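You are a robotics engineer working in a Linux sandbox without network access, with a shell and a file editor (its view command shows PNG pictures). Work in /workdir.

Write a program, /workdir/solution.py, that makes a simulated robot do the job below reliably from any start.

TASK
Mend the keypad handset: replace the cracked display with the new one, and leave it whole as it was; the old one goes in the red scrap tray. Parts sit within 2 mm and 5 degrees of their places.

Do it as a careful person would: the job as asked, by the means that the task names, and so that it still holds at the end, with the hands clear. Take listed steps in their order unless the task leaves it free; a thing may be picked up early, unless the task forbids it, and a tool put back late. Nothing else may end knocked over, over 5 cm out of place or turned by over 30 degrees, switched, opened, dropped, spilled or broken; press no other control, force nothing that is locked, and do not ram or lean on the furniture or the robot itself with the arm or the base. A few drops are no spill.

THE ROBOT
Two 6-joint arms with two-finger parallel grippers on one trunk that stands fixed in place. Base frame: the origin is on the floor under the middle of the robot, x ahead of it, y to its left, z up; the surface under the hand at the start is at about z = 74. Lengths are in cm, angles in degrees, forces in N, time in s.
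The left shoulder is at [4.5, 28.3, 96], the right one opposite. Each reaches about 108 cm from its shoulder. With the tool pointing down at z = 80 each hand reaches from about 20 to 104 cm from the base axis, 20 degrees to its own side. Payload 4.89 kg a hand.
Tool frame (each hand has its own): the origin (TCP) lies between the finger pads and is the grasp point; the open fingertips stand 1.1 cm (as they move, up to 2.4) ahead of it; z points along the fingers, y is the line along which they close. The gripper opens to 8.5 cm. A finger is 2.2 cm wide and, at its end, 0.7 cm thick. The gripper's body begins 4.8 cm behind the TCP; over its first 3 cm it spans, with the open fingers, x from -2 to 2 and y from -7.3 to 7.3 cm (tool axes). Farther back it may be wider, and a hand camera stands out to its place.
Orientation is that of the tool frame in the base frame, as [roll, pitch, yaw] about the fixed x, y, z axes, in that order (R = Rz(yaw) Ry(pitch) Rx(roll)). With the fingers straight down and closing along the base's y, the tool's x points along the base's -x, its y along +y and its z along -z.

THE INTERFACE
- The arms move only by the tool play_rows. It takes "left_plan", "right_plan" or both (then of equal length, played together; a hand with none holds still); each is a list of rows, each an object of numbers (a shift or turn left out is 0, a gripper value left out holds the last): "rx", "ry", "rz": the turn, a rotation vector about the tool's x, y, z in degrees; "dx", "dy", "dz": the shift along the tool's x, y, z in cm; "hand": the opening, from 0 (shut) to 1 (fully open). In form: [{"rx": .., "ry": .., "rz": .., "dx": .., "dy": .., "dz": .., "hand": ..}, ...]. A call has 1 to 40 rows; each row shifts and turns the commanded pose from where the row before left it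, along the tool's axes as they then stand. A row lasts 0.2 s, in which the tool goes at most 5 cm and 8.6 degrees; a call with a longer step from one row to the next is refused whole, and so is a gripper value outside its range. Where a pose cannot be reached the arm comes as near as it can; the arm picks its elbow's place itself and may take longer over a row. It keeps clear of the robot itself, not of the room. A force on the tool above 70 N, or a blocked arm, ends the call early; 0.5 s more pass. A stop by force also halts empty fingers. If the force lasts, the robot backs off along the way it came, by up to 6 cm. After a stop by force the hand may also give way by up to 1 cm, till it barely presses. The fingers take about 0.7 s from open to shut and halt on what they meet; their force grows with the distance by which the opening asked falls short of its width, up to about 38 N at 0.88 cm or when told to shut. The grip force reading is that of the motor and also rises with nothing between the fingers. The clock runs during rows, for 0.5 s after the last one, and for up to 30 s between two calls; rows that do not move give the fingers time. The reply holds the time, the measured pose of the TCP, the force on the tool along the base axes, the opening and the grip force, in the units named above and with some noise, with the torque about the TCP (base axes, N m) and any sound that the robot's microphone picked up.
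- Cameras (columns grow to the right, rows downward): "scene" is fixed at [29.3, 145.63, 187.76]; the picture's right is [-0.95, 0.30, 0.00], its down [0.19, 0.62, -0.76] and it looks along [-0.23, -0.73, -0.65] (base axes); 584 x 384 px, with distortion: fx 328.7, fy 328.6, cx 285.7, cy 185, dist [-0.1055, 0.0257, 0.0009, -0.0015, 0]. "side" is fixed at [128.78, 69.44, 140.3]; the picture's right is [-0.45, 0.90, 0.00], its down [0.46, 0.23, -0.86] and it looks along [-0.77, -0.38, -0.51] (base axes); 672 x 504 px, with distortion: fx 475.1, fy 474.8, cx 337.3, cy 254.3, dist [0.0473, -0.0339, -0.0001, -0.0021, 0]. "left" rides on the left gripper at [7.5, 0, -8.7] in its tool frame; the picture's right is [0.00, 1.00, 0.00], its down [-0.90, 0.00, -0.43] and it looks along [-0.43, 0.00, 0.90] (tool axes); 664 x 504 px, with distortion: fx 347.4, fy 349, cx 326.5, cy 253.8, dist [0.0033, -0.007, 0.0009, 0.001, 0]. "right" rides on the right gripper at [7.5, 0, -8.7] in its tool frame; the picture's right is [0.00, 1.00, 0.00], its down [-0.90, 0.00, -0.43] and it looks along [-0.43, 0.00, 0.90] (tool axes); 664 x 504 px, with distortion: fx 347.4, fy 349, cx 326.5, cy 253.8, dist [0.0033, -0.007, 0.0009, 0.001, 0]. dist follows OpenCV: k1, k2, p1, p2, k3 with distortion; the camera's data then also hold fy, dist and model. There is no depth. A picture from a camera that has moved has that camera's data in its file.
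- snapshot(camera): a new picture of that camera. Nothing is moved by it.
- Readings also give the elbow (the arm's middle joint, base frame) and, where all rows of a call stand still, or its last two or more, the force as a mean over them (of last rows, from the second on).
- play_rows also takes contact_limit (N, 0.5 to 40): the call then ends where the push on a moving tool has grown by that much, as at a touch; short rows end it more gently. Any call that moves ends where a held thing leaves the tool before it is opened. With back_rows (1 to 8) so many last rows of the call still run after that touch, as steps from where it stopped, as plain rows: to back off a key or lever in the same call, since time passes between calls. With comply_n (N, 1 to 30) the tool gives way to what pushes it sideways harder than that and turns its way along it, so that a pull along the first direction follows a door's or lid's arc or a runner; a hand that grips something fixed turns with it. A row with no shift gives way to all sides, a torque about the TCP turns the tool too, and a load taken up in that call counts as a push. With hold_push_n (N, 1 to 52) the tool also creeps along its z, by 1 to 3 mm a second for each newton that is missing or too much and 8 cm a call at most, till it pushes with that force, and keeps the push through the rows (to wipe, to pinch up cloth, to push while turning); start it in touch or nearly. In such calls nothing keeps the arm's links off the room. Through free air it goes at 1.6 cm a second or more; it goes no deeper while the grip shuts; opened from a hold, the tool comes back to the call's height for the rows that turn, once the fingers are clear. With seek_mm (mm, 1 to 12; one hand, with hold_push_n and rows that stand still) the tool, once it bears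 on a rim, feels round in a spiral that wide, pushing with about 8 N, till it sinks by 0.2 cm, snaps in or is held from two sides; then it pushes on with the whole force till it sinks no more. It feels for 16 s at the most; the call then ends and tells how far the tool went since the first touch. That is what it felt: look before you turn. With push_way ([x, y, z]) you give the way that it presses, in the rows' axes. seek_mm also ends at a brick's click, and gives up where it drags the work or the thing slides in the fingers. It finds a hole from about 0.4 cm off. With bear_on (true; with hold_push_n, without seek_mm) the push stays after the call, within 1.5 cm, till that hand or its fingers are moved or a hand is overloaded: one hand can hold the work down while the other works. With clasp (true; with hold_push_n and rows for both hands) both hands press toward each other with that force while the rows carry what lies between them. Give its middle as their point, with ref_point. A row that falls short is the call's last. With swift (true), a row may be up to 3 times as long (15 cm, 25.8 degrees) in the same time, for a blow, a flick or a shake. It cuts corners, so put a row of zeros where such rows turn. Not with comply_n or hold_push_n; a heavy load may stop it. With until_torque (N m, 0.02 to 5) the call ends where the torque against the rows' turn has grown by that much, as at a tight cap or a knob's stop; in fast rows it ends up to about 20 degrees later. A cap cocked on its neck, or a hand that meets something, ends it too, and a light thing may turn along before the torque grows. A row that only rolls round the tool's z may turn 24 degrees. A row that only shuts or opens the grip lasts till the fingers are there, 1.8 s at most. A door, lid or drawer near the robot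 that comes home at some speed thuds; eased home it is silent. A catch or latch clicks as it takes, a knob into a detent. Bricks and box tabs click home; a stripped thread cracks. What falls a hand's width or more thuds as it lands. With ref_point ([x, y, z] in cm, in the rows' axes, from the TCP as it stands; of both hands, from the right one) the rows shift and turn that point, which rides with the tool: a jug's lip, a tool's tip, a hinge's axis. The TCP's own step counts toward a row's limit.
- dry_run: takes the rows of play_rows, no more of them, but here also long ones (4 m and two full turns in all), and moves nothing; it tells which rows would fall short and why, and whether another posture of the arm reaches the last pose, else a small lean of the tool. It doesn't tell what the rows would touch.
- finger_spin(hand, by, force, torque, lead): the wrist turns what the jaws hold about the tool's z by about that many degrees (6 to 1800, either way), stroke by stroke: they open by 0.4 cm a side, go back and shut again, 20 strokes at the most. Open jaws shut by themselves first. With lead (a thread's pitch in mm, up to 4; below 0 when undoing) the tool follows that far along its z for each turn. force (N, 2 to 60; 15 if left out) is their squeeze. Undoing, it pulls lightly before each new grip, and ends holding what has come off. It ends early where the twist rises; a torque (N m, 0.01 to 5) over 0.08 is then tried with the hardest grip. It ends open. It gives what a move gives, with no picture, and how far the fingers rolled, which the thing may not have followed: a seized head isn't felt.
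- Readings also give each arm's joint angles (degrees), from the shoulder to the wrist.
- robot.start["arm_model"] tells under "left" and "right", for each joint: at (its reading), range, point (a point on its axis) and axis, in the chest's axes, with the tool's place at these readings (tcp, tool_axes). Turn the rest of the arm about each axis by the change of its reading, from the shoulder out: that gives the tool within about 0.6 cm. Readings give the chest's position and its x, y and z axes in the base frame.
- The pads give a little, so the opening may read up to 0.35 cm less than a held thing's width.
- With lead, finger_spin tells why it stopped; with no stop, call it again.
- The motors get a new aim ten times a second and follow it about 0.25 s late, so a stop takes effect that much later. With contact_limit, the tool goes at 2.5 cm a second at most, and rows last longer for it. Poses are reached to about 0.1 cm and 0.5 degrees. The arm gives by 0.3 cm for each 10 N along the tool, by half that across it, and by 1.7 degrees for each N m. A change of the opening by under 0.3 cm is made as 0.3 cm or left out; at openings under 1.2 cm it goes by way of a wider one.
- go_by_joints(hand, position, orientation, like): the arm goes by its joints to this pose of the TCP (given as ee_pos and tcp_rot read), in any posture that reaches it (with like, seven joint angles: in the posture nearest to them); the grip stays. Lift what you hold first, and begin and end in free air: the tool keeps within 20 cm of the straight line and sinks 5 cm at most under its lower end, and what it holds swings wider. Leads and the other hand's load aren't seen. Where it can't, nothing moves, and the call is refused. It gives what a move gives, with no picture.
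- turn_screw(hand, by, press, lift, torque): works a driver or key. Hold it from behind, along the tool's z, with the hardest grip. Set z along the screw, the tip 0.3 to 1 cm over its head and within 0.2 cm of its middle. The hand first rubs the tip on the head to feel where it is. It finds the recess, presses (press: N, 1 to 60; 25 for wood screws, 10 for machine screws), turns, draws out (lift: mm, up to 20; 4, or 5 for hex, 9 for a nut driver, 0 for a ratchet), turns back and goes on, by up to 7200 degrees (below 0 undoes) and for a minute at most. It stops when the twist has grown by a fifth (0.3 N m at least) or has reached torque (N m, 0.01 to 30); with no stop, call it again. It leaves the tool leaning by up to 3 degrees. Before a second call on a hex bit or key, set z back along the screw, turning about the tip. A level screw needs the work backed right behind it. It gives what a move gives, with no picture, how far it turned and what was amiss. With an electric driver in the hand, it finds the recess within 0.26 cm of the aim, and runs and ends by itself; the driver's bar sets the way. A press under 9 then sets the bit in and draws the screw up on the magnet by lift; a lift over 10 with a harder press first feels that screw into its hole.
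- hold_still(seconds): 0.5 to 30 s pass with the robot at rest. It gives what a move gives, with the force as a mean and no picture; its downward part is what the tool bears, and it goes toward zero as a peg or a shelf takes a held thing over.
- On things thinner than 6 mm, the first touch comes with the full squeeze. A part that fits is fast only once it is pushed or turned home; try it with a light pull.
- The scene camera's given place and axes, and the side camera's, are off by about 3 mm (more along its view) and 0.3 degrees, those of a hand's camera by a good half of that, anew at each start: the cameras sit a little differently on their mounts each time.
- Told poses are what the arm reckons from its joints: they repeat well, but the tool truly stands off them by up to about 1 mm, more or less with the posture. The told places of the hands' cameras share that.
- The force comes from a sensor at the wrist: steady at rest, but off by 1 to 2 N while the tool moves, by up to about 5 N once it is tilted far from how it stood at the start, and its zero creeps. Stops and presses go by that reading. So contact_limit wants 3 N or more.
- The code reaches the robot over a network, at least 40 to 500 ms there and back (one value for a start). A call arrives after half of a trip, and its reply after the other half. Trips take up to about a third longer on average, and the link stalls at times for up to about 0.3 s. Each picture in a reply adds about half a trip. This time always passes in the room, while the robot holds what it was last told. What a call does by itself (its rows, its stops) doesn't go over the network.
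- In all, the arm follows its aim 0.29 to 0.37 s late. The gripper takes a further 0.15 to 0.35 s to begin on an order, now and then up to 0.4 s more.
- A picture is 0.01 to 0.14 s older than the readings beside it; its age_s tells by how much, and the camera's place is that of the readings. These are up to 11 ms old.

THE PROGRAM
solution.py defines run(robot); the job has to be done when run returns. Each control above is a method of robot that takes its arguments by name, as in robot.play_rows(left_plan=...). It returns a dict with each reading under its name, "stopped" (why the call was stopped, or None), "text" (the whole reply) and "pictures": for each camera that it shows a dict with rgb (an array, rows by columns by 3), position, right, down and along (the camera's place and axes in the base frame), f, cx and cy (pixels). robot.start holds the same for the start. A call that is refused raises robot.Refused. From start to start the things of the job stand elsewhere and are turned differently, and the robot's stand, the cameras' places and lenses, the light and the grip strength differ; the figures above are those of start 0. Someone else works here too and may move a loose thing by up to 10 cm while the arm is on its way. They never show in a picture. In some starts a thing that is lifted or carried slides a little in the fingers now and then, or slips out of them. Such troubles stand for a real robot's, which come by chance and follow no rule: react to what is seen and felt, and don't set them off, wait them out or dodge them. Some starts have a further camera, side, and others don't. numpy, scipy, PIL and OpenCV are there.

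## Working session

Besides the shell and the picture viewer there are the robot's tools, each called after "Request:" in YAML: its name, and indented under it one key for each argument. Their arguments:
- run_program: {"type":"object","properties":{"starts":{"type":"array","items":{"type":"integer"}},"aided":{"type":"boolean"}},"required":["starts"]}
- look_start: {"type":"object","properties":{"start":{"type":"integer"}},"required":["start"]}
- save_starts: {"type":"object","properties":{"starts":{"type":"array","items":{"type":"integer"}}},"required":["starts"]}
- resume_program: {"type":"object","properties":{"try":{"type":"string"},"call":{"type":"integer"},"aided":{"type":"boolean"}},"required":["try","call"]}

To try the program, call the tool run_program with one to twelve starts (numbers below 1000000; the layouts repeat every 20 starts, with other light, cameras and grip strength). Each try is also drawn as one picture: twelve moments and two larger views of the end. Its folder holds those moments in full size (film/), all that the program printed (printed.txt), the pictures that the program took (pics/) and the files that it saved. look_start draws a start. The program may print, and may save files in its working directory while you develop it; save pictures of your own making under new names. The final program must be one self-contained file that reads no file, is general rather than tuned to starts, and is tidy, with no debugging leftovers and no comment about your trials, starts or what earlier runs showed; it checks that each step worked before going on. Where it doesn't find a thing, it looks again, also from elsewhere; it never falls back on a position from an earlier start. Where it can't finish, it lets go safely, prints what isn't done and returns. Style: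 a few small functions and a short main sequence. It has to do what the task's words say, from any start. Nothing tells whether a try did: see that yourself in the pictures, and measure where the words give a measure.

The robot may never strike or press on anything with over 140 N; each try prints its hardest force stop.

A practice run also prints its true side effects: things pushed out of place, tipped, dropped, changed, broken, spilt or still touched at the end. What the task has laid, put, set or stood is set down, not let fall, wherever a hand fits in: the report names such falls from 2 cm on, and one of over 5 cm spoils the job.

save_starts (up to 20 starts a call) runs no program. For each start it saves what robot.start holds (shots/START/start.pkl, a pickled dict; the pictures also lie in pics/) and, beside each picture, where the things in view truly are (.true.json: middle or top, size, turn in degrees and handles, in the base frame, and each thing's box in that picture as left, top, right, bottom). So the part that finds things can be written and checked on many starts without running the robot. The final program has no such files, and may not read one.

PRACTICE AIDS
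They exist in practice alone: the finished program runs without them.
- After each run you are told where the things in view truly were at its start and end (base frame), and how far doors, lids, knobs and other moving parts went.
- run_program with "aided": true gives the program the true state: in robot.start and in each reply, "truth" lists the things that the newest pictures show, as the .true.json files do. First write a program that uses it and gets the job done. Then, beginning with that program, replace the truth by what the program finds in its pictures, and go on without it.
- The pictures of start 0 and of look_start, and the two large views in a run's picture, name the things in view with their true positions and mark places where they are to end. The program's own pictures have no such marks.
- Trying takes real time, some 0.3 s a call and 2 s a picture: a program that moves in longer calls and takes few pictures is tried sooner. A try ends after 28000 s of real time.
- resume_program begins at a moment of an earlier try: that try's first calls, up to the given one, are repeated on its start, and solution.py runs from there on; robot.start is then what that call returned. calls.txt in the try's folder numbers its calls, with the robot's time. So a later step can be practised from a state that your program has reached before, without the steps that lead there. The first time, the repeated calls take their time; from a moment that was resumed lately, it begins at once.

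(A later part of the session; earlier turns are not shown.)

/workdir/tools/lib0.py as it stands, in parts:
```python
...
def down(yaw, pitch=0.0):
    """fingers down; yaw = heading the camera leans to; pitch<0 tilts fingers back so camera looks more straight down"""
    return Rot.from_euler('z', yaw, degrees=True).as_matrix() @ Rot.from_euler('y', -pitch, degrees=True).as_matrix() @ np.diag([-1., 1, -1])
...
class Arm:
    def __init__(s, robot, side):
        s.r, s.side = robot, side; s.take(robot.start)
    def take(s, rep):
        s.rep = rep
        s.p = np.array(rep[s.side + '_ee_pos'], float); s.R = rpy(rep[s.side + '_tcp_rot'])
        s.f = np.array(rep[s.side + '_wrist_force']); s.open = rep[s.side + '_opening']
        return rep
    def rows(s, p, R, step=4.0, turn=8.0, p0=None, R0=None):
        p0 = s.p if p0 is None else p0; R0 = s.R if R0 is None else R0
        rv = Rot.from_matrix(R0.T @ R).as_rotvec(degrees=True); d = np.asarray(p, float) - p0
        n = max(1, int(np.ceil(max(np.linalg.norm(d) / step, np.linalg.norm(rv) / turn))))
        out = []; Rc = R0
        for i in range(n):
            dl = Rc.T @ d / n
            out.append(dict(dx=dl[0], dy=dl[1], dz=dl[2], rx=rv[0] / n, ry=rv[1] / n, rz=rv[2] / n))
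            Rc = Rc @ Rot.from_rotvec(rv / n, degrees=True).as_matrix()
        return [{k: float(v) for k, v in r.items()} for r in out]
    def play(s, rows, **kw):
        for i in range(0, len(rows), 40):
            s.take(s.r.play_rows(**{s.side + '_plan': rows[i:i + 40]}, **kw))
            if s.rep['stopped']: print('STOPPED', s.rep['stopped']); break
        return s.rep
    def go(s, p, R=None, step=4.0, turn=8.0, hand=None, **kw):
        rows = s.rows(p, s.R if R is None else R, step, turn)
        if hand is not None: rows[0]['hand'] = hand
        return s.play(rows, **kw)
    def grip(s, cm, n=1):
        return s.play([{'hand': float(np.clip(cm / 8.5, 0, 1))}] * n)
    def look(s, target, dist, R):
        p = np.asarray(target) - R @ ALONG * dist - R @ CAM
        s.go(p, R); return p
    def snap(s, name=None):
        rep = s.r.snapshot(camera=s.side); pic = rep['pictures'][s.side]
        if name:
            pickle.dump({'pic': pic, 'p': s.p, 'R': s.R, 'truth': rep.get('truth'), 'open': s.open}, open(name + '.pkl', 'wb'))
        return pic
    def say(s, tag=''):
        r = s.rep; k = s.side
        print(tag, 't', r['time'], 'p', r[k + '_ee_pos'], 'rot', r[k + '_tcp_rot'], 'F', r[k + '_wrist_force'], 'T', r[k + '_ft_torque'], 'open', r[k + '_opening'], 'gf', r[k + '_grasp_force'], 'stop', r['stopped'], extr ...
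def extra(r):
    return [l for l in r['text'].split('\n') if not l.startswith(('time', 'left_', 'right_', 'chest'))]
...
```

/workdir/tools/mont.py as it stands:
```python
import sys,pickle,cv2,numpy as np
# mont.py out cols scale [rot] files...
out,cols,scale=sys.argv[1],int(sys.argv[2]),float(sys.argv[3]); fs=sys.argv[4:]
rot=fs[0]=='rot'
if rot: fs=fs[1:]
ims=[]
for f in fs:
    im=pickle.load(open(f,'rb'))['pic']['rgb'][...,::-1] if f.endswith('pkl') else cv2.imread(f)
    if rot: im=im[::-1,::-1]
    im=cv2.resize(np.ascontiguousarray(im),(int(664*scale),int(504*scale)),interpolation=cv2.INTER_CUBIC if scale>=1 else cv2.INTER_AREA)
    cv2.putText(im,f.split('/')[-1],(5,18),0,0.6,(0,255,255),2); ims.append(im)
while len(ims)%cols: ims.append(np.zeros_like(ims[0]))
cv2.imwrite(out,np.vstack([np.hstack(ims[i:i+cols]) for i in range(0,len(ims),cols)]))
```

```bash
cd /workdir; sed -i 's/if not l.startswith((.time., .left_., .right_., .chest.))/if not l.startswith(("time", "left", "right", "chest"))/' tools/lib0.py; sed 's/\["left joints[^"]*"//' runs/003_start0/printed.txt | cut -c1-260;  R=runs/003_start0; python3 tools/mont.py out/a.png 2 1.4 $R/cov?.pkl;  python3 tools/mont.py out/b.png 4 0.7 $R/fing*.pkl
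```

```text
above t 4.2 p [70.13, 13.87, 85.94] rot [179.9, -0.2, 134.8] F [0.1, 0.8, 0.0] T [-0.13, 0.01, 0.02] open 8.52 gf 0.0 stop None ]
zero t 5.1 p [70.14, 13.9, 85.97] rot [179.8, 0.0, 134.9] F [0.2, 0.3, 0.6] T [-0.05, 0.03, 0.0] open 8.52 gf 0.0 stop None ]
zero t 6.1 p [70.14, 13.9, 85.97] rot [179.8, 0.0, 134.9] F [0.2, 0.2, 0.2] T [-0.03, 0.04, 0.01] open 8.52 gf 0.1 stop None ]
zero t 7.1 p [70.14, 13.9, 85.97] rot [179.8, 0.0, 134.9] F [-0.1, 0.1, 0.5] T [-0.02, -0.01, 0.01] open 8.52 gf 0.1 stop None ]
go t 8.2 p [70.15, 13.88, 80.03] rot [-179.7, 0.1, 134.9] F [-0.2, 0.7, 0.0] T [-0.11, -0.04, 0.0] open 8.52 gf 0.0 stop None ]
  err [-0.05 -0.02  0.03]
go t 9.2 p [70.26, 13.87, 79.93] rot [179.9, -0.1, 135.4] F [-0.2, -0.5, -0.2] T [0.09, -0.01, -0.01] open 8.52 gf 0.1 stop None ]
  err [ 0.06 -0.03 -0.07]
w 8.5 t 11.1 p [70.18, 13.96, 77.45] rot [179.9, -0.1, 134.9] F [-0.1, 0.1, 0.4] T [0.01, -0.03, -0.01] open 8.52 gf 0.1 stop None ]
STOPPED stopped in row 25 (left hand): the force on the tool changed by as much as was asked; the commanded pose now lies on the row's line, as far along as the tool got
 touch t 16.9 p [70.18, 13.9, 75.19] rot [-180.0, -0.1, 134.9] F [0.2, -0.3, 0.6] T [0.02, 0.0, 0.02] open 8.52 gf 0.0 stop stopped in row 25 (left hand): the force on the tool changed by as much as was asked; the commanded pose now lies on the row's line, as 
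 still t 18.3 p [70.18, 13.9, 75.2] rot [179.9, -0.1, 134.9] F [0.4, -0.2, 0.5] T [0.03, 0.04, 0.02] open 8.52 gf 0.2 stop None ]
 up t 19.2 p [70.21, 13.89, 77.38] rot [179.9, -0.1, 134.9] F [0.2, 0.1, 0.0] T [0.01, 0.04, 0.01] open 8.52 gf 0.0 stop None ]
w 6.5 t 21.5 p [70.24, 13.89, 77.46] rot [-179.8, 0.1, 134.9] F [-0.6, -0.2, -0.7] T [0.05, -0.08, 0.0] open 6.52 gf 0.0 stop None ]
STOPPED stopped in row 19 (left hand): the force on the tool changed by as much as was asked; the commanded pose now lies on the row's line, as far along as the tool got
 touch t 26.1 p [70.17, 13.93, 75.9] rot [179.9, -0.1, 134.9] F [-0.1, 0.5, 0.8] T [-0.09, 0.02, 0.0] open 6.52 gf 0.1 stop stopped in row 19 (left hand): the force on the tool changed by as much as was asked; the commanded pose now lies on the row's line, as 
 still t 27.5 p [70.17, 13.93, 75.91] rot [179.8, -0.1, 134.9] F [-0.4, 0.3, 0.5] T [-0.05, -0.03, 0.01] open 6.52 gf 0.5 stop None ]
 up t 28.4 p [70.2, 13.92, 77.35] rot [179.7, -0.1, 134.9] F [0.4, 0.4, -0.9] T [-0.03, 0.04, -0.02] open 6.52 gf 0.1 stop None ]
w 5.6 t 30.8 p [70.21, 13.91, 77.38] rot [179.7, -0.1, 135.4] F [-0.1, 0.5, -0.2] T [-0.05, -0.02, -0.01] open 5.64 gf 0.0 stop None ]
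STOPPED stopped in row 16 (left hand): the force on the tool changed by as much as was asked; the commanded pose now lies on the row's line, as far along as the tool got
 touch t 34.8 p [70.18, 13.93, 76.09] rot [179.8, -0.2, 134.9] F [0.0, -0.4, 1.1] T [0.05, 0.01, 0.0] open 5.64 gf 0.0 stop stopped in row 16 (left hand): the force on the tool changed by as much as was asked; the commanded pose now lies on the row's line, as 
 still t 36.1 p [70.19, 13.93, 76.09] rot [179.8, -0.2, 134.9] F [0.1, -0.3, 0.9] T [0.05, 0.02, 0.01] open 5.64 gf 0.3 stop None ]
 up t 37.1 p [70.19, 13.83, 77.41] rot [-179.8, 0.1, 134.9] F [-0.7, 0.1, -1.0] T [0.0, -0.08, -0.02] open 5.64 gf 0.1 stop None ]
w 4.9 t 39.4 p [70.21, 13.94, 77.41] rot [-179.8, 0.1, 134.9] F [-0.4, 0.1, -0.8] T [-0.01, -0.05, -0.01] open 4.92 gf 0.0 stop None ]
STOPPED stopped in row 15 (left hand): the force on the tool changed by as much as was asked; the commanded pose now lies on the row's line, as far along as the tool got
 touch t 43.2 p [70.2, 13.91, 76.24] rot [179.8, -0.2, 134.9] F [0.9, -0.3, 0.8] T [0.02, 0.15, 0.01] open 4.92 gf 0.1 stop stopped in row 15 (left hand): the force on the tool changed by as much as was asked; the commanded pose now lies on the row's line, as 
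 still t 44.5 p [70.2, 13.91, 76.24] rot [179.8, -0.2, 134.9] F [0.6, -0.5, 0.5] T [0.05, 0.1, 0.01] open 4.92 gf 0.1 stop None ]
 up t 45.5 p [70.23, 13.97, 77.36] rot [-180.0, 0.5, 135.4] F [0.0, 0.0, -0.5] T [0.01, 0.0, -0.01] open 4.92 gf 0.1 stop None ]
w 3.8 t 47.8 p [70.18, 13.82, 77.39] rot [-179.8, 0.0, 134.8] F [0.2, 0.0, -0.5] T [0.0, 0.03, -0.01] open 3.84 gf 0.1 stop None ]
STOPPED stopped in row 14 (left hand): the force on the tool changed by as much as was asked; the commanded pose now lies on the row's line, as far along as the tool got
 touch t 51.4 p [70.16, 13.84, 76.37] rot [-179.9, -0.1, 134.8] F [0.7, 0.5, 0.5] T [-0.05, 0.05, 0.0] open 3.84 gf 0.2 stop stopped in row 14 (left hand): the force on the tool changed by as much as was asked; the commanded pose now lies on the row's line, as
 still t 52.8 p [70.17, 13.84, 76.37] rot [-179.8, 0.0, 134.8] F [0.3, 0.4, 0.7] T [-0.03, 0.06, 0.01] open 3.84 gf 0.1 stop None ]
 up t 53.7 p [70.22, 13.95, 77.44] rot [179.7, -0.2, 135.3] F [-1.0, 0.0, -0.2] T [0.02, -0.14, 0.0] open 3.84 gf 0.0 stop None ]
w 2.0 t 56.0 p [70.22, 13.95, 77.42] rot [-179.8, 0.0, 134.8] F [-0.6, -0.2, -0.3] T [0.03, -0.08, 0.0] open 2.04 gf 0.1 stop None ]
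STOPPED stopped in row 11 (left hand): the force on the tool changed by as much as was asked; the commanded pose now lies on the row's line, as far along as the tool got
 touch t 59.0 p [70.18, 13.86, 76.51] rot [-179.9, 0.0, 134.8] F [0.1, 0.3, -0.4] T [-0.04, 0.0, 0.02] open 2.04 gf 0.1 stop stopped in row 11 (left hand): the force on the tool changed by as much as was asked; the commanded pose now lies on the row's line, as
 still t 60.3 p [70.18, 13.86, 76.51] rot [-179.8, 0.0, 134.8] F [0.4, 0.7, -0.4] T [-0.09, 0.05, 0.01] open 2.04 gf 0.0 stop None ]
 up t 61.3 p [70.2, 13.98, 77.37] rot [179.9, 0.4, 135.4] F [0.2, -0.1, -0.8] T [0.03, 0.04, 0.0] open 2.04 gf 0.0 stop None ]
w 0.0 t 63.8 p [70.22, 13.86, 77.41] rot [-179.8, 0.0, 134.8] F [-0.3, 0.7, -0.7] T [-0.11, -0.04, -0.01] open 0.0 gf 27.7 stop None ]
STOPPED stopped in row 13 (left hand): the force on the tool changed by as much as was asked; the commanded pose now lies on the row's line, as far along as the tool got
 touch t 67.1 p [70.22, 13.87, 76.5] rot [-179.8, 0.0, 134.9] F [0.1, -0.4, 0.4] T [0.07, -0.03, 0.01] open 0.0 gf 27.4 stop stopped in row 13 (left hand): the force on the tool changed by as much as was asked; the commanded pose now lies on the row's line, as
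 still t 68.5 p [70.22, 13.87, 76.5] rot [-179.8, 0.0, 134.9] F [-0.3, -0.4, 0.3] T [0.08, -0.06, 0.02] open 0.0 gf 27.4 stop None ]
 up t 69.4 p [70.21, 13.86, 77.36] rot [-179.9, 0.0, 134.9] F [0.6, 0.1, -1.0] T [-0.01, 0.09, -0.01] open 0.0 gf 27.3 stop None ]
at cover t 76.6 p [60.36, 4.04, 79.88] rot [-179.8, 0.0, 134.9] F [0.4, -0.3, -0.5] T [0.04, 0.07, 0.01] open 7.0 gf 0.1 stop None ]
grip t 78.2 p [60.31, 4.01, 79.91] rot [-179.9, 0.4, 134.9] F [-1.7, -1.1, 0.2] T [-0.12, 0.08, 0.01] open 5.6 gf 19.8 stop None ]
pull t 79.4 p [60.31, 4.01, 79.91] rot [-179.9, 0.4, 134.9] F [-0.4, 0.2, -0.4] T [-0.13, 0.03, 0.0] open 5.6 gf 19.1 stop None ]
pull t 80.3 p [60.31, 4.01, 79.91] rot [-179.9, 0.4, 134.9] F [0.3, 0.1, -3.0] T [-0.11, 0.03, 0.0] open 5.6 gf 20.0 stop None ]
pull t 81.3 p [60.31, 4.01, 79.91] rot [-179.9, 0.4, 134.9] F [0.1, 0.0, -6.3] T [-0.08, -0.02, 0.0] open 5.6 gf 19.8 stop None ]
pull t 82.2 p [60.31, 4.01, 79.91] rot [-179.9, 0.4, 134.9] F [0.2, -0.1, -9.2] T [-0.08, 0.02, -0.01] open 5.6 gf 19.4 stop None ]
pull t 83.2 p [60.31, 4.01, 79.91] rot [-179.9, 0.4, 134.9] F [0.0, -0.2, -12.5] T [-0.07, 0.0, 0.0] open 5.6 gf 19.2 stop None ]
pull t 84.1 p [60.31, 3.99, 80.43] rot [179.9, 0.5, 134.9] F [-0.2, -0.3, -0.6] T [0.06, -0.03, 0.0] open 5.6 gf 19.8 stop None , 'heard: pop']
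pull t 85.1 p [60.32, 4.0, 80.55] rot [179.9, 0.4, 134.9] F [-0.4, -0.7, -0.4] T [0.12, -0.07, -0.01] open 5.6 gf 19.3 stop None ]
pull t 86.1 p [60.31, 4.01, 80.65] rot [179.9, 0.4, 134.9] F [0.2, 0.0, -0.4] T [0.02, 0.04, 0.0] open 5.6 gf 19.6 stop None ]
pull t 87.0 p [60.32, 3.98, 80.75] rot [179.9, 0.4, 134.9] F [-0.4, 0.1, -0.6] T [0.02, -0.07, 0.01] open 5.6 gf 19.4 stop None ]
pull t 88.0 p [60.33, 3.99, 80.86] rot [179.9, 0.4, 134.9] F [-0.2, 0.2, -0.9] T [0.0, -0.04, -0.01] open 5.6 gf 19.6 stop None ]
pull t 89.0 p [60.33, 4.0, 80.94] rot [179.9, 0.4, 134.9] F [-0.1, -0.1, -1.1] T [0.04, -0.01, 0.0] open 5.6 gf 19.5 stop None ]
pull t 89.9 p [60.33, 3.97, 81.01] rot [179.9, 0.4, 134.9] F [0.2, 0.2, -0.4] T [0.0, 0.02, 0.0] open 5.6 gf 20.4 stop None ]
pull t 90.9 p [60.33, 4.0, 81.14] rot [179.9, 0.4, 134.9] F [0.0, 0.3, -1.3] T [-0.03, 0.0, -0.01] open 5.6 gf 19.8 stop None ]
pull t 91.8 p [60.34, 4.0, 81.25] rot [179.9, 0.4, 134.9] F [-0.1, 0.4, -0.6] T [-0.03, -0.01, 0.0] open 5.6 gf 19.7 stop None ]
lifted t 93.5 p [60.31, 4.0, 85.25] rot [179.9, 0.4, 134.9] F [-0.1, -0.2, -0.7] T [0.03, 0.0, 0.0] open 5.6 gf 20.0 stop None ]
```

View /workdir/out/a.png

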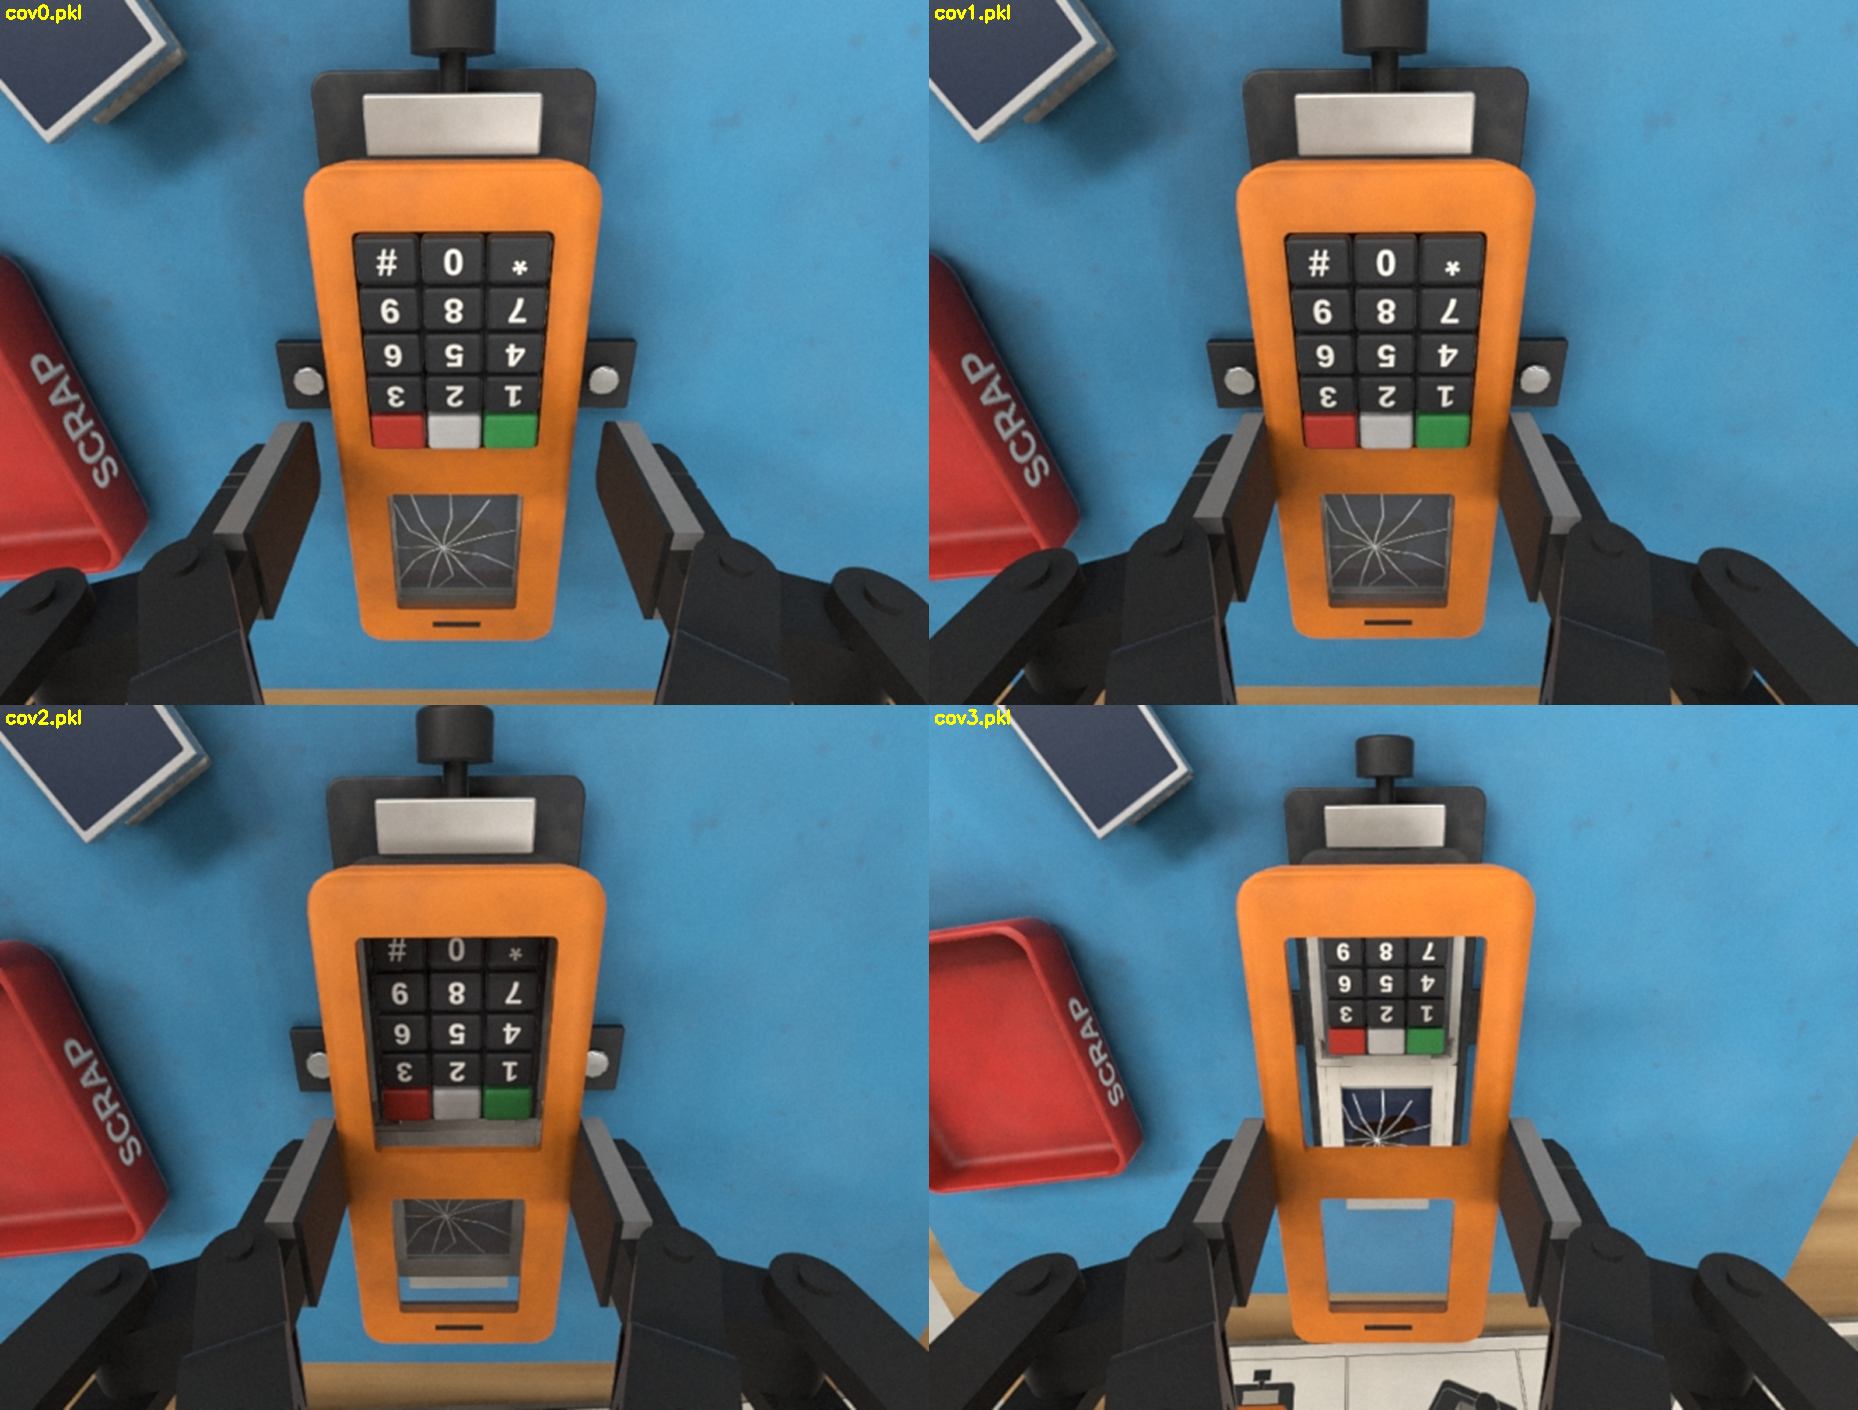

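```bash
cd /workdir; python3 - <<'E'
s=open('tools/lib0.py').read()
s=s.replace("s.r, s.side = robot, side; s.take(robot.start)","s.r, s.side = robot, side; s.take(robot.start); s.cp, s.cR = s.p.copy(), s.R.copy()")
s=s.replace("p0 = s.p if p0 is None else p0; R0 = s.R if R0 is None else R0","p0 = s.cp if p0 is None else p0; R0 = s.cR if R0 is None else R0")
s=s.replace("""            if s.rep['stopped']: print('STOPPED', s.rep['stopped']); break
""","""            if s.rep['stopped']:
                print('STOPPED', s.rep['stopped'][:90]); s.cp = s.p.copy(); break
            for r in rows[i:i + 40]:
                s.cp = s.cp + s.cR @ [r.get(k, 0) for k in ('dx', 'dy', 'dz')]
                s.cR = s.cR @ Rot.from_rotvec([r.get(k, 0) for k in ('rx', 'ry', 'rz')], degrees=True).as_matrix()
""")
s=s.replace("s.R if R is None else R, step","s.cR if R is None else R, step")
s=s.replace("'stop', r['stopped'], extra(r))","'err', np.round(s.p - s.cp, 2), extra(r))")
s+='''
def tip(w): return 1.0 + np.sqrt(5.715**2 - (w / 2 - 0.49)**2) * 0.96 - 4.3 * 0.96
'''
open('tools/lib0.py','w').write(s)
E
cat > tools/e3.py <<'E'
def run(robot):
    L = Arm(robot, 'left')
    ph = np.array([60.3, 4.0, 77.4]); py = -45
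    fw = np.array([np.cos(np.radians(py)), np.sin(np.radians(py)), 0]); lt = np.array([-fw[1], fw[0], 0])
    R = down(py)
    def at(f, l, z): return ph * [1, 1, 0] + fw * f + lt * l + [0, 0, z]
    L.go(at(0, 20, 85), R); L.go(at(0, 20, 77.2), R); L.say('above')
    L.go(at(0, 20, 76), R, step=0.1, contact_limit=3); L.say('down')
    L.grip(6.6); L.go(at(0, 20, 84)); L.snap('cover_down')
    L.grip(8.5)
    for i, (yaw, pit, d) in enumerate([(py, -25, 15), (py, 0, 14), (py + 90, 0, 14), (py + 90, 35, 15), (py, 35, 17)]):
        L.look(ph + [0, 0, 1], d, down(yaw, pit)); L.say(); L.snap('in%d' % i)
    L.go(at(-2.85, 0, 84), R); L.grip(5.2)
    L.go(at(-2.85, 0, 78.45 + tip(4.2)), R, step=0.3, contact_limit=3); L.say('at mat'); L.snap('mat0')
    L.grip(3.9); L.say('grip'); L.snap('mat1')
    for i in range(4):
        L.play([{'dz': -0.1}]); L.say('pull')
    L.go(L.cp + [0, 0, 4], step=1); L.say('lifted'); L.snap('mat2')
    print(L.r.snapshot(camera='left')['truth'])
E
cat tools/lib0.py tools/e3.py > solution.py; tail -3 runs/003_start0/calls.txt
```

```text
72 91.9 s snapshot
73 93.5 s play_rows
74 93.7 s snapshot
```

Request:
resume_program:
  try: "003_start0"
  call: 74
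  aided: true

```text
start 0: the program ran to its end; ended at 130 s after 30 calls; force stops 0; side effects: none; picture: runs/004_start0/film.png
truly, at the start (base frame, cm): new display middle [47.0, 4.7, 75.8], turned -105.0 degrees; inner frame middle [60.3, 4.1, 78.1], turned -135.0 degrees; key mat middle [58.3, 6.1, 78.7], turned -135.0 degrees; phone body middle [60.3, 4.0, 77.4], turned -135.0 degrees; front cover middle [60.3, 4.0, 78.2], turned -135.0 degrees; cracked display middle [62.4, 1.9, 77.9], turned -135.0 degrees; keypad scrap top [49.6, -9.1, 74.6], turned 142.0 degrees; red scrap tray middle [49.6, -9.1, 75.3], turned 142.0 degrees; display rest middle [47.0, 4.7, 74.9], turned -105.0 degrees; leaflet middle [87.2, -11.4, 87.3], turned -132.0 degrees; black charger middle [78.3, 36.3, 75.0], turned -40.0 degrees
truly, at the end (base frame, cm): new display middle [47.0, 4.7, 75.8], turned -105.0 degrees; inner frame middle [60.3, 4.0, 78.1], turned -135.0 degrees; key mat middle [58.2, 6.0, 78.7], turned -135.0 degrees; phone body middle [60.3, 4.0, 77.4], turned -135.0 degrees; front cover middle [74.5, 18.2, 74.8], turned -135.0 degrees; cracked display middle [62.4, 1.9, 77.9], turned -135.0 degrees; keypad scrap top [49.6, -9.1, 74.6], turned 142.0 degrees; display rest middle [47.0, 4.7, 74.9], turned -105.0 degrees; red scrap tray middle [49.6, -9.1, 75.3], turned 142.0 degrees; leaflet middle [87.2, -11.4, 87.3], turned -132.0 degrees; boxed phone middle [89.0, 25.6, 74.8], turned -47.0 degrees; black charger middle [78.3, 36.3, 75.0], turned -40.0 degrees
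truly, parts that move: brown mailer right inner wall turns from 90 (shut) to 0 (open) degrees: 0 at the start, 0 to 0 on the way, 0 at the end; brown mailer right wall top turns from 90 (shut) to 0 (open) degrees: 0 at the start, 0 to 0 on the way, 0 at the end; brown mailer right outer wall turns from 90 (shut) to 0 (open) degrees: -0 at the start, -0 to -0 on the way, -0 at the end; brown mailer right back ear turns from 90 (shut) to 0 (open) degrees: 0 at the start, 0 to 0 on the way, 0 at the end; brown mailer right lid wing turns from 90 (shut) to 0 (open) degrees: 0 at the start, 0 to 0 on the way, 0 at the end
5, 0.02, 0.01] open 5.24 gf 0.1 err [-0.02 -0.07  0.12] []
grip t 124.1 p [58.25, 5.95, 80.72] rot [179.8, -0.3, 135.1] F [0.2, 0.2, 0.3] T [-0.02, 0.03, 0.02] open 3.92 gf 0.1 err [-0.03 -0.07  0.13] []
pull t 125.2 p [58.23, 5.94, 80.8] rot [179.8, -0.3, 135.1] F [0.1, 0.1, -0.3] T [-0.01, 0.03, 0.01] open 3.92 gf 0.1 err [-0.05 -0.08  0.11] []
pull t 126.2 p [58.23, 5.94, 80.81] rot [179.8, -0.3, 135.1] F [0.1, 0.0, -0.2] T [0.0, 0.02, 0.0] open 3.92 gf 0.0 err [-0.05 -0.08  0.02] []
pull t 127.1 p [58.23, 5.94, 80.96] rot [179.8, -0.3, 135.1] F [0.1, 0.4, 0.1] T [-0.07, 0.01, 0.0] open 3.92 gf 0.0 err [-0.05 -0.08  0.07] []
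pull t 128.1 p [58.24, 5.92, 81.09] rot [179.8, -0.3, 135.1] F [-0.4, -0.4, -0.1] T [0.06, -0.06, 0.0] open 3.92 gf 0.0 err [-0.04 -0.1   0.1 ] []
lifted t 129.7 p [58.28, 5.93, 85.06] rot [179.8, -0.2, 135.1] F [-0.3, -0.2, -0.3] T [0.02, -0.04, -0.01] open 3.92 gf 0.1 err [-0.   -0.09  0.07] []
[{'name': 'new display', 'centre': [47.0, 4.7, 75.8], 'size': [3.8, 4.8, 0.5], 'yaw': -105.0, 'tilt': 0, 'foot_top_z': [75.6, 76.1]}, {'name': 'inner frame', 'centre': [60.3, 4.0, 78.1], 'size': [4.9, 12.1, 0.9], 'yaw': -135.0, 'tilt': 0, 'foot_top_z': [77.6, 78.5]}, {'name': 'key mat', 'centre': [58.2, 6.0, 78.7], 'size': [4.2, 5.4, 0.7], 'yaw': -135.0, 'tilt': 0, 'foot_top_z': [78.3, 79.0]}, {'name': 'phone body', 'centre': [60.3, 4.0, 77.4], 'size': [5.4, 13.2, 1.5], 'yaw': -135.0, 'tilt': 0, 'foot_top_z': [76.6, 78.1]}, {'name': 'front cover', 'centre': [74.5, 18.2, 74.8], 'size': [5.6, 13.2, 1.2], 'yaw': -135.0, 'tilt': 0, 'foot_top_z': [74.2, 75.4]}, {'name': 'cracked display', 'centre': [62.4, 1.9, 77.9], 'size': [3.8, 4.8, 0.5], 'yaw': -135.0, 'tilt': 0, 'foot_top_z': [77.6, 78.1]}, {'name': 'keypad scrap', 'top': [49.6, -9.1, 74.6], 'size': [10.4, 9.4], 'yaw': 142.0}, {'name': 'display rest', 'centre': [47.0, 4.7, 74.9], 'size': [3.0, 4.4, 1.4], 'yaw': -105.0, 'tilt': 0, 'foot_top_z': [74.2, 75.6]}, {'name': 'red scrap tray', 'centre': [49.6, -9.1, 75.3], 'size': [11.0, 10.0, 2.2], 'yaw': 142.0, 'tilt': 0, 'foot_top_z': [74.2, 76.4]}, {'name': 'leaflet', 'centre': [87.2, -11.4, 87.3], 'size': [42.0, 19.3, 26.5], 'yaw': -132.0, 'tilt': 0, 'foot_top_z': [74.0, 100.5]}, {'name': 'boxed phone', 'centre': [89.0, 25.6, 74.8], 'size': [13.2, 5.8, 1.7], 'yaw': -47.0, 'tilt': 0, 'foot_top_z': [74.0, 75.7]}, {'name': 'black charger', 'centre': [78.3, 36.3, 75.0], 'size': [6.6, 3.8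, 2.1], 'yaw': -40.0, 'tilt': 0, 'foot_top_z': [74.0, 76.1]}]
```

```bash
cd /workdir; R=runs/004_start0; cut -c1-220 $R/printed.txt;  python3 tools/mont.py out/a.png 2 1.5 $R/in[0-3].pkl;  python3 tools/mont.py out/b.png 2 1.5 $R/in4.pkl $R/mat?.pkl
```

```text
above t 96.8 p [74.43, 18.18, 77.21] rot [179.9, -0.3, 135.3] F [-0.3, 0.1, -0.5] T [0.0, -0.03, 0.01] open 5.6 gf 19.8 err [-0.01  0.04  0.01] []
STOPPED stopped in row 11 (left hand): the force on the tool changed by as much as was asked; the 
down t 99.6 p [74.49, 18.21, 76.54] rot [-180.0, -0.3, 135.3] F [0.2, 0.2, 0.6] T [-0.02, -0.01, 0.01] open 5.6 gf 20.2 err [0. 0. 0.] ["stopped in row 11 (left hand): the force on the tool changed by as much as was aske
 t 105.6 p [62.34, 1.81, 82.34] rot [180.0, -25.2, 134.9] F [-1.3, 1.8, 0.1] T [-0.25, -0.15, 0.04] open 8.52 gf 0.1 err [-0.08 -0.07 -0.01] []
 t 107.3 p [61.36, 2.9, 82.36] rot [179.7, -0.3, 135.0] F [-0.2, 0.1, -0.8] T [0.0, -0.03, 0.0] open 8.52 gf 0.1 err [ 0.01 -0.05  0.02] []
 t 110.7 p [61.37, 4.99, 82.31] rot [179.9, -0.2, -134.6] F [-1.3, -0.1, 0.0] T [0.03, -0.18, 0.01] open 8.52 gf 0.0 err [ 0.02 -0.06 -0.03] []
 t 112.6 p [58.96, 2.58, 83.0] rot [179.6, 35.1, -134.9] F [1.6, 1.8, 0.4] T [-0.21, 0.21, 0.01] open 8.52 gf 0.1 err [ 0.02 -0.06  0.03] []
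 t 115.9 p [57.66, 6.54, 83.98] rot [179.8, 34.9, 135.0] F [0.8, -0.9, 0.9] T [0.18, 0.12, -0.01] open 8.52 gf 0.0 err [-0.05 -0.05  0.02] []
at mat t 122.6 p [58.26, 5.95, 80.71] rot [179.8, -0.3, 135.1] F [0.1, -0.3, -0.1] T [0.05, 0.02, 0.01] open 5.24 gf 0.1 err [-0.02 -0.07  0.12] []
grip t 124.1 p [58.25, 5.95, 80.72] rot [179.8, -0.3, 135.1] F [0.2, 0.2, 0.3] T [-0.02, 0.03, 0.02] open 3.92 gf 0.1 err [-0.03 -0.07  0.13] []
pull t 125.2 p [58.23, 5.94, 80.8] rot [179.8, -0.3, 135.1] F [0.1, 0.1, -0.3] T [-0.01, 0.03, 0.01] open 3.92 gf 0.1 err [-0.05 -0.08  0.11] []
pull t 126.2 p [58.23, 5.94, 80.81] rot [179.8, -0.3, 135.1] F [0.1, 0.0, -0.2] T [0.0, 0.02, 0.0] open 3.92 gf 0.0 err [-0.05 -0.08  0.02] []
pull t 127.1 p [58.23, 5.94, 80.96] rot [179.8, -0.3, 135.1] F [0.1, 0.4, 0.1] T [-0.07, 0.01, 0.0] open 3.92 gf 0.0 err [-0.05 -0.08  0.07] []
pull t 128.1 p [58.24, 5.92, 81.09] rot [179.8, -0.3, 135.1] F [-0.4, -0.4, -0.1] T [0.06, -0.06, 0.0] open 3.92 gf 0.0 err [-0.04 -0.1   0.1 ] []
lifted t 129.7 p [58.28, 5.93, 85.06] rot [179.8, -0.2, 135.1] F [-0.3, -0.2, -0.3] T [0.02, -0.04, -0.01] open 3.92 gf 0.1 err [-0.   -0.09  0.07] []
[{'name': 'new display', 'centre': [47.0, 4.7, 75.8], 'size': [3.8, 4.8, 0.5], 'yaw': -105.0, 'tilt': 0, 'foot_top_z': [75.6, 76.1]}, {'name': 'inner frame', 'centre': [60.3, 4.0, 78.1], 'size': [4.9, 12.1, 0.9], 'yaw': 
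```

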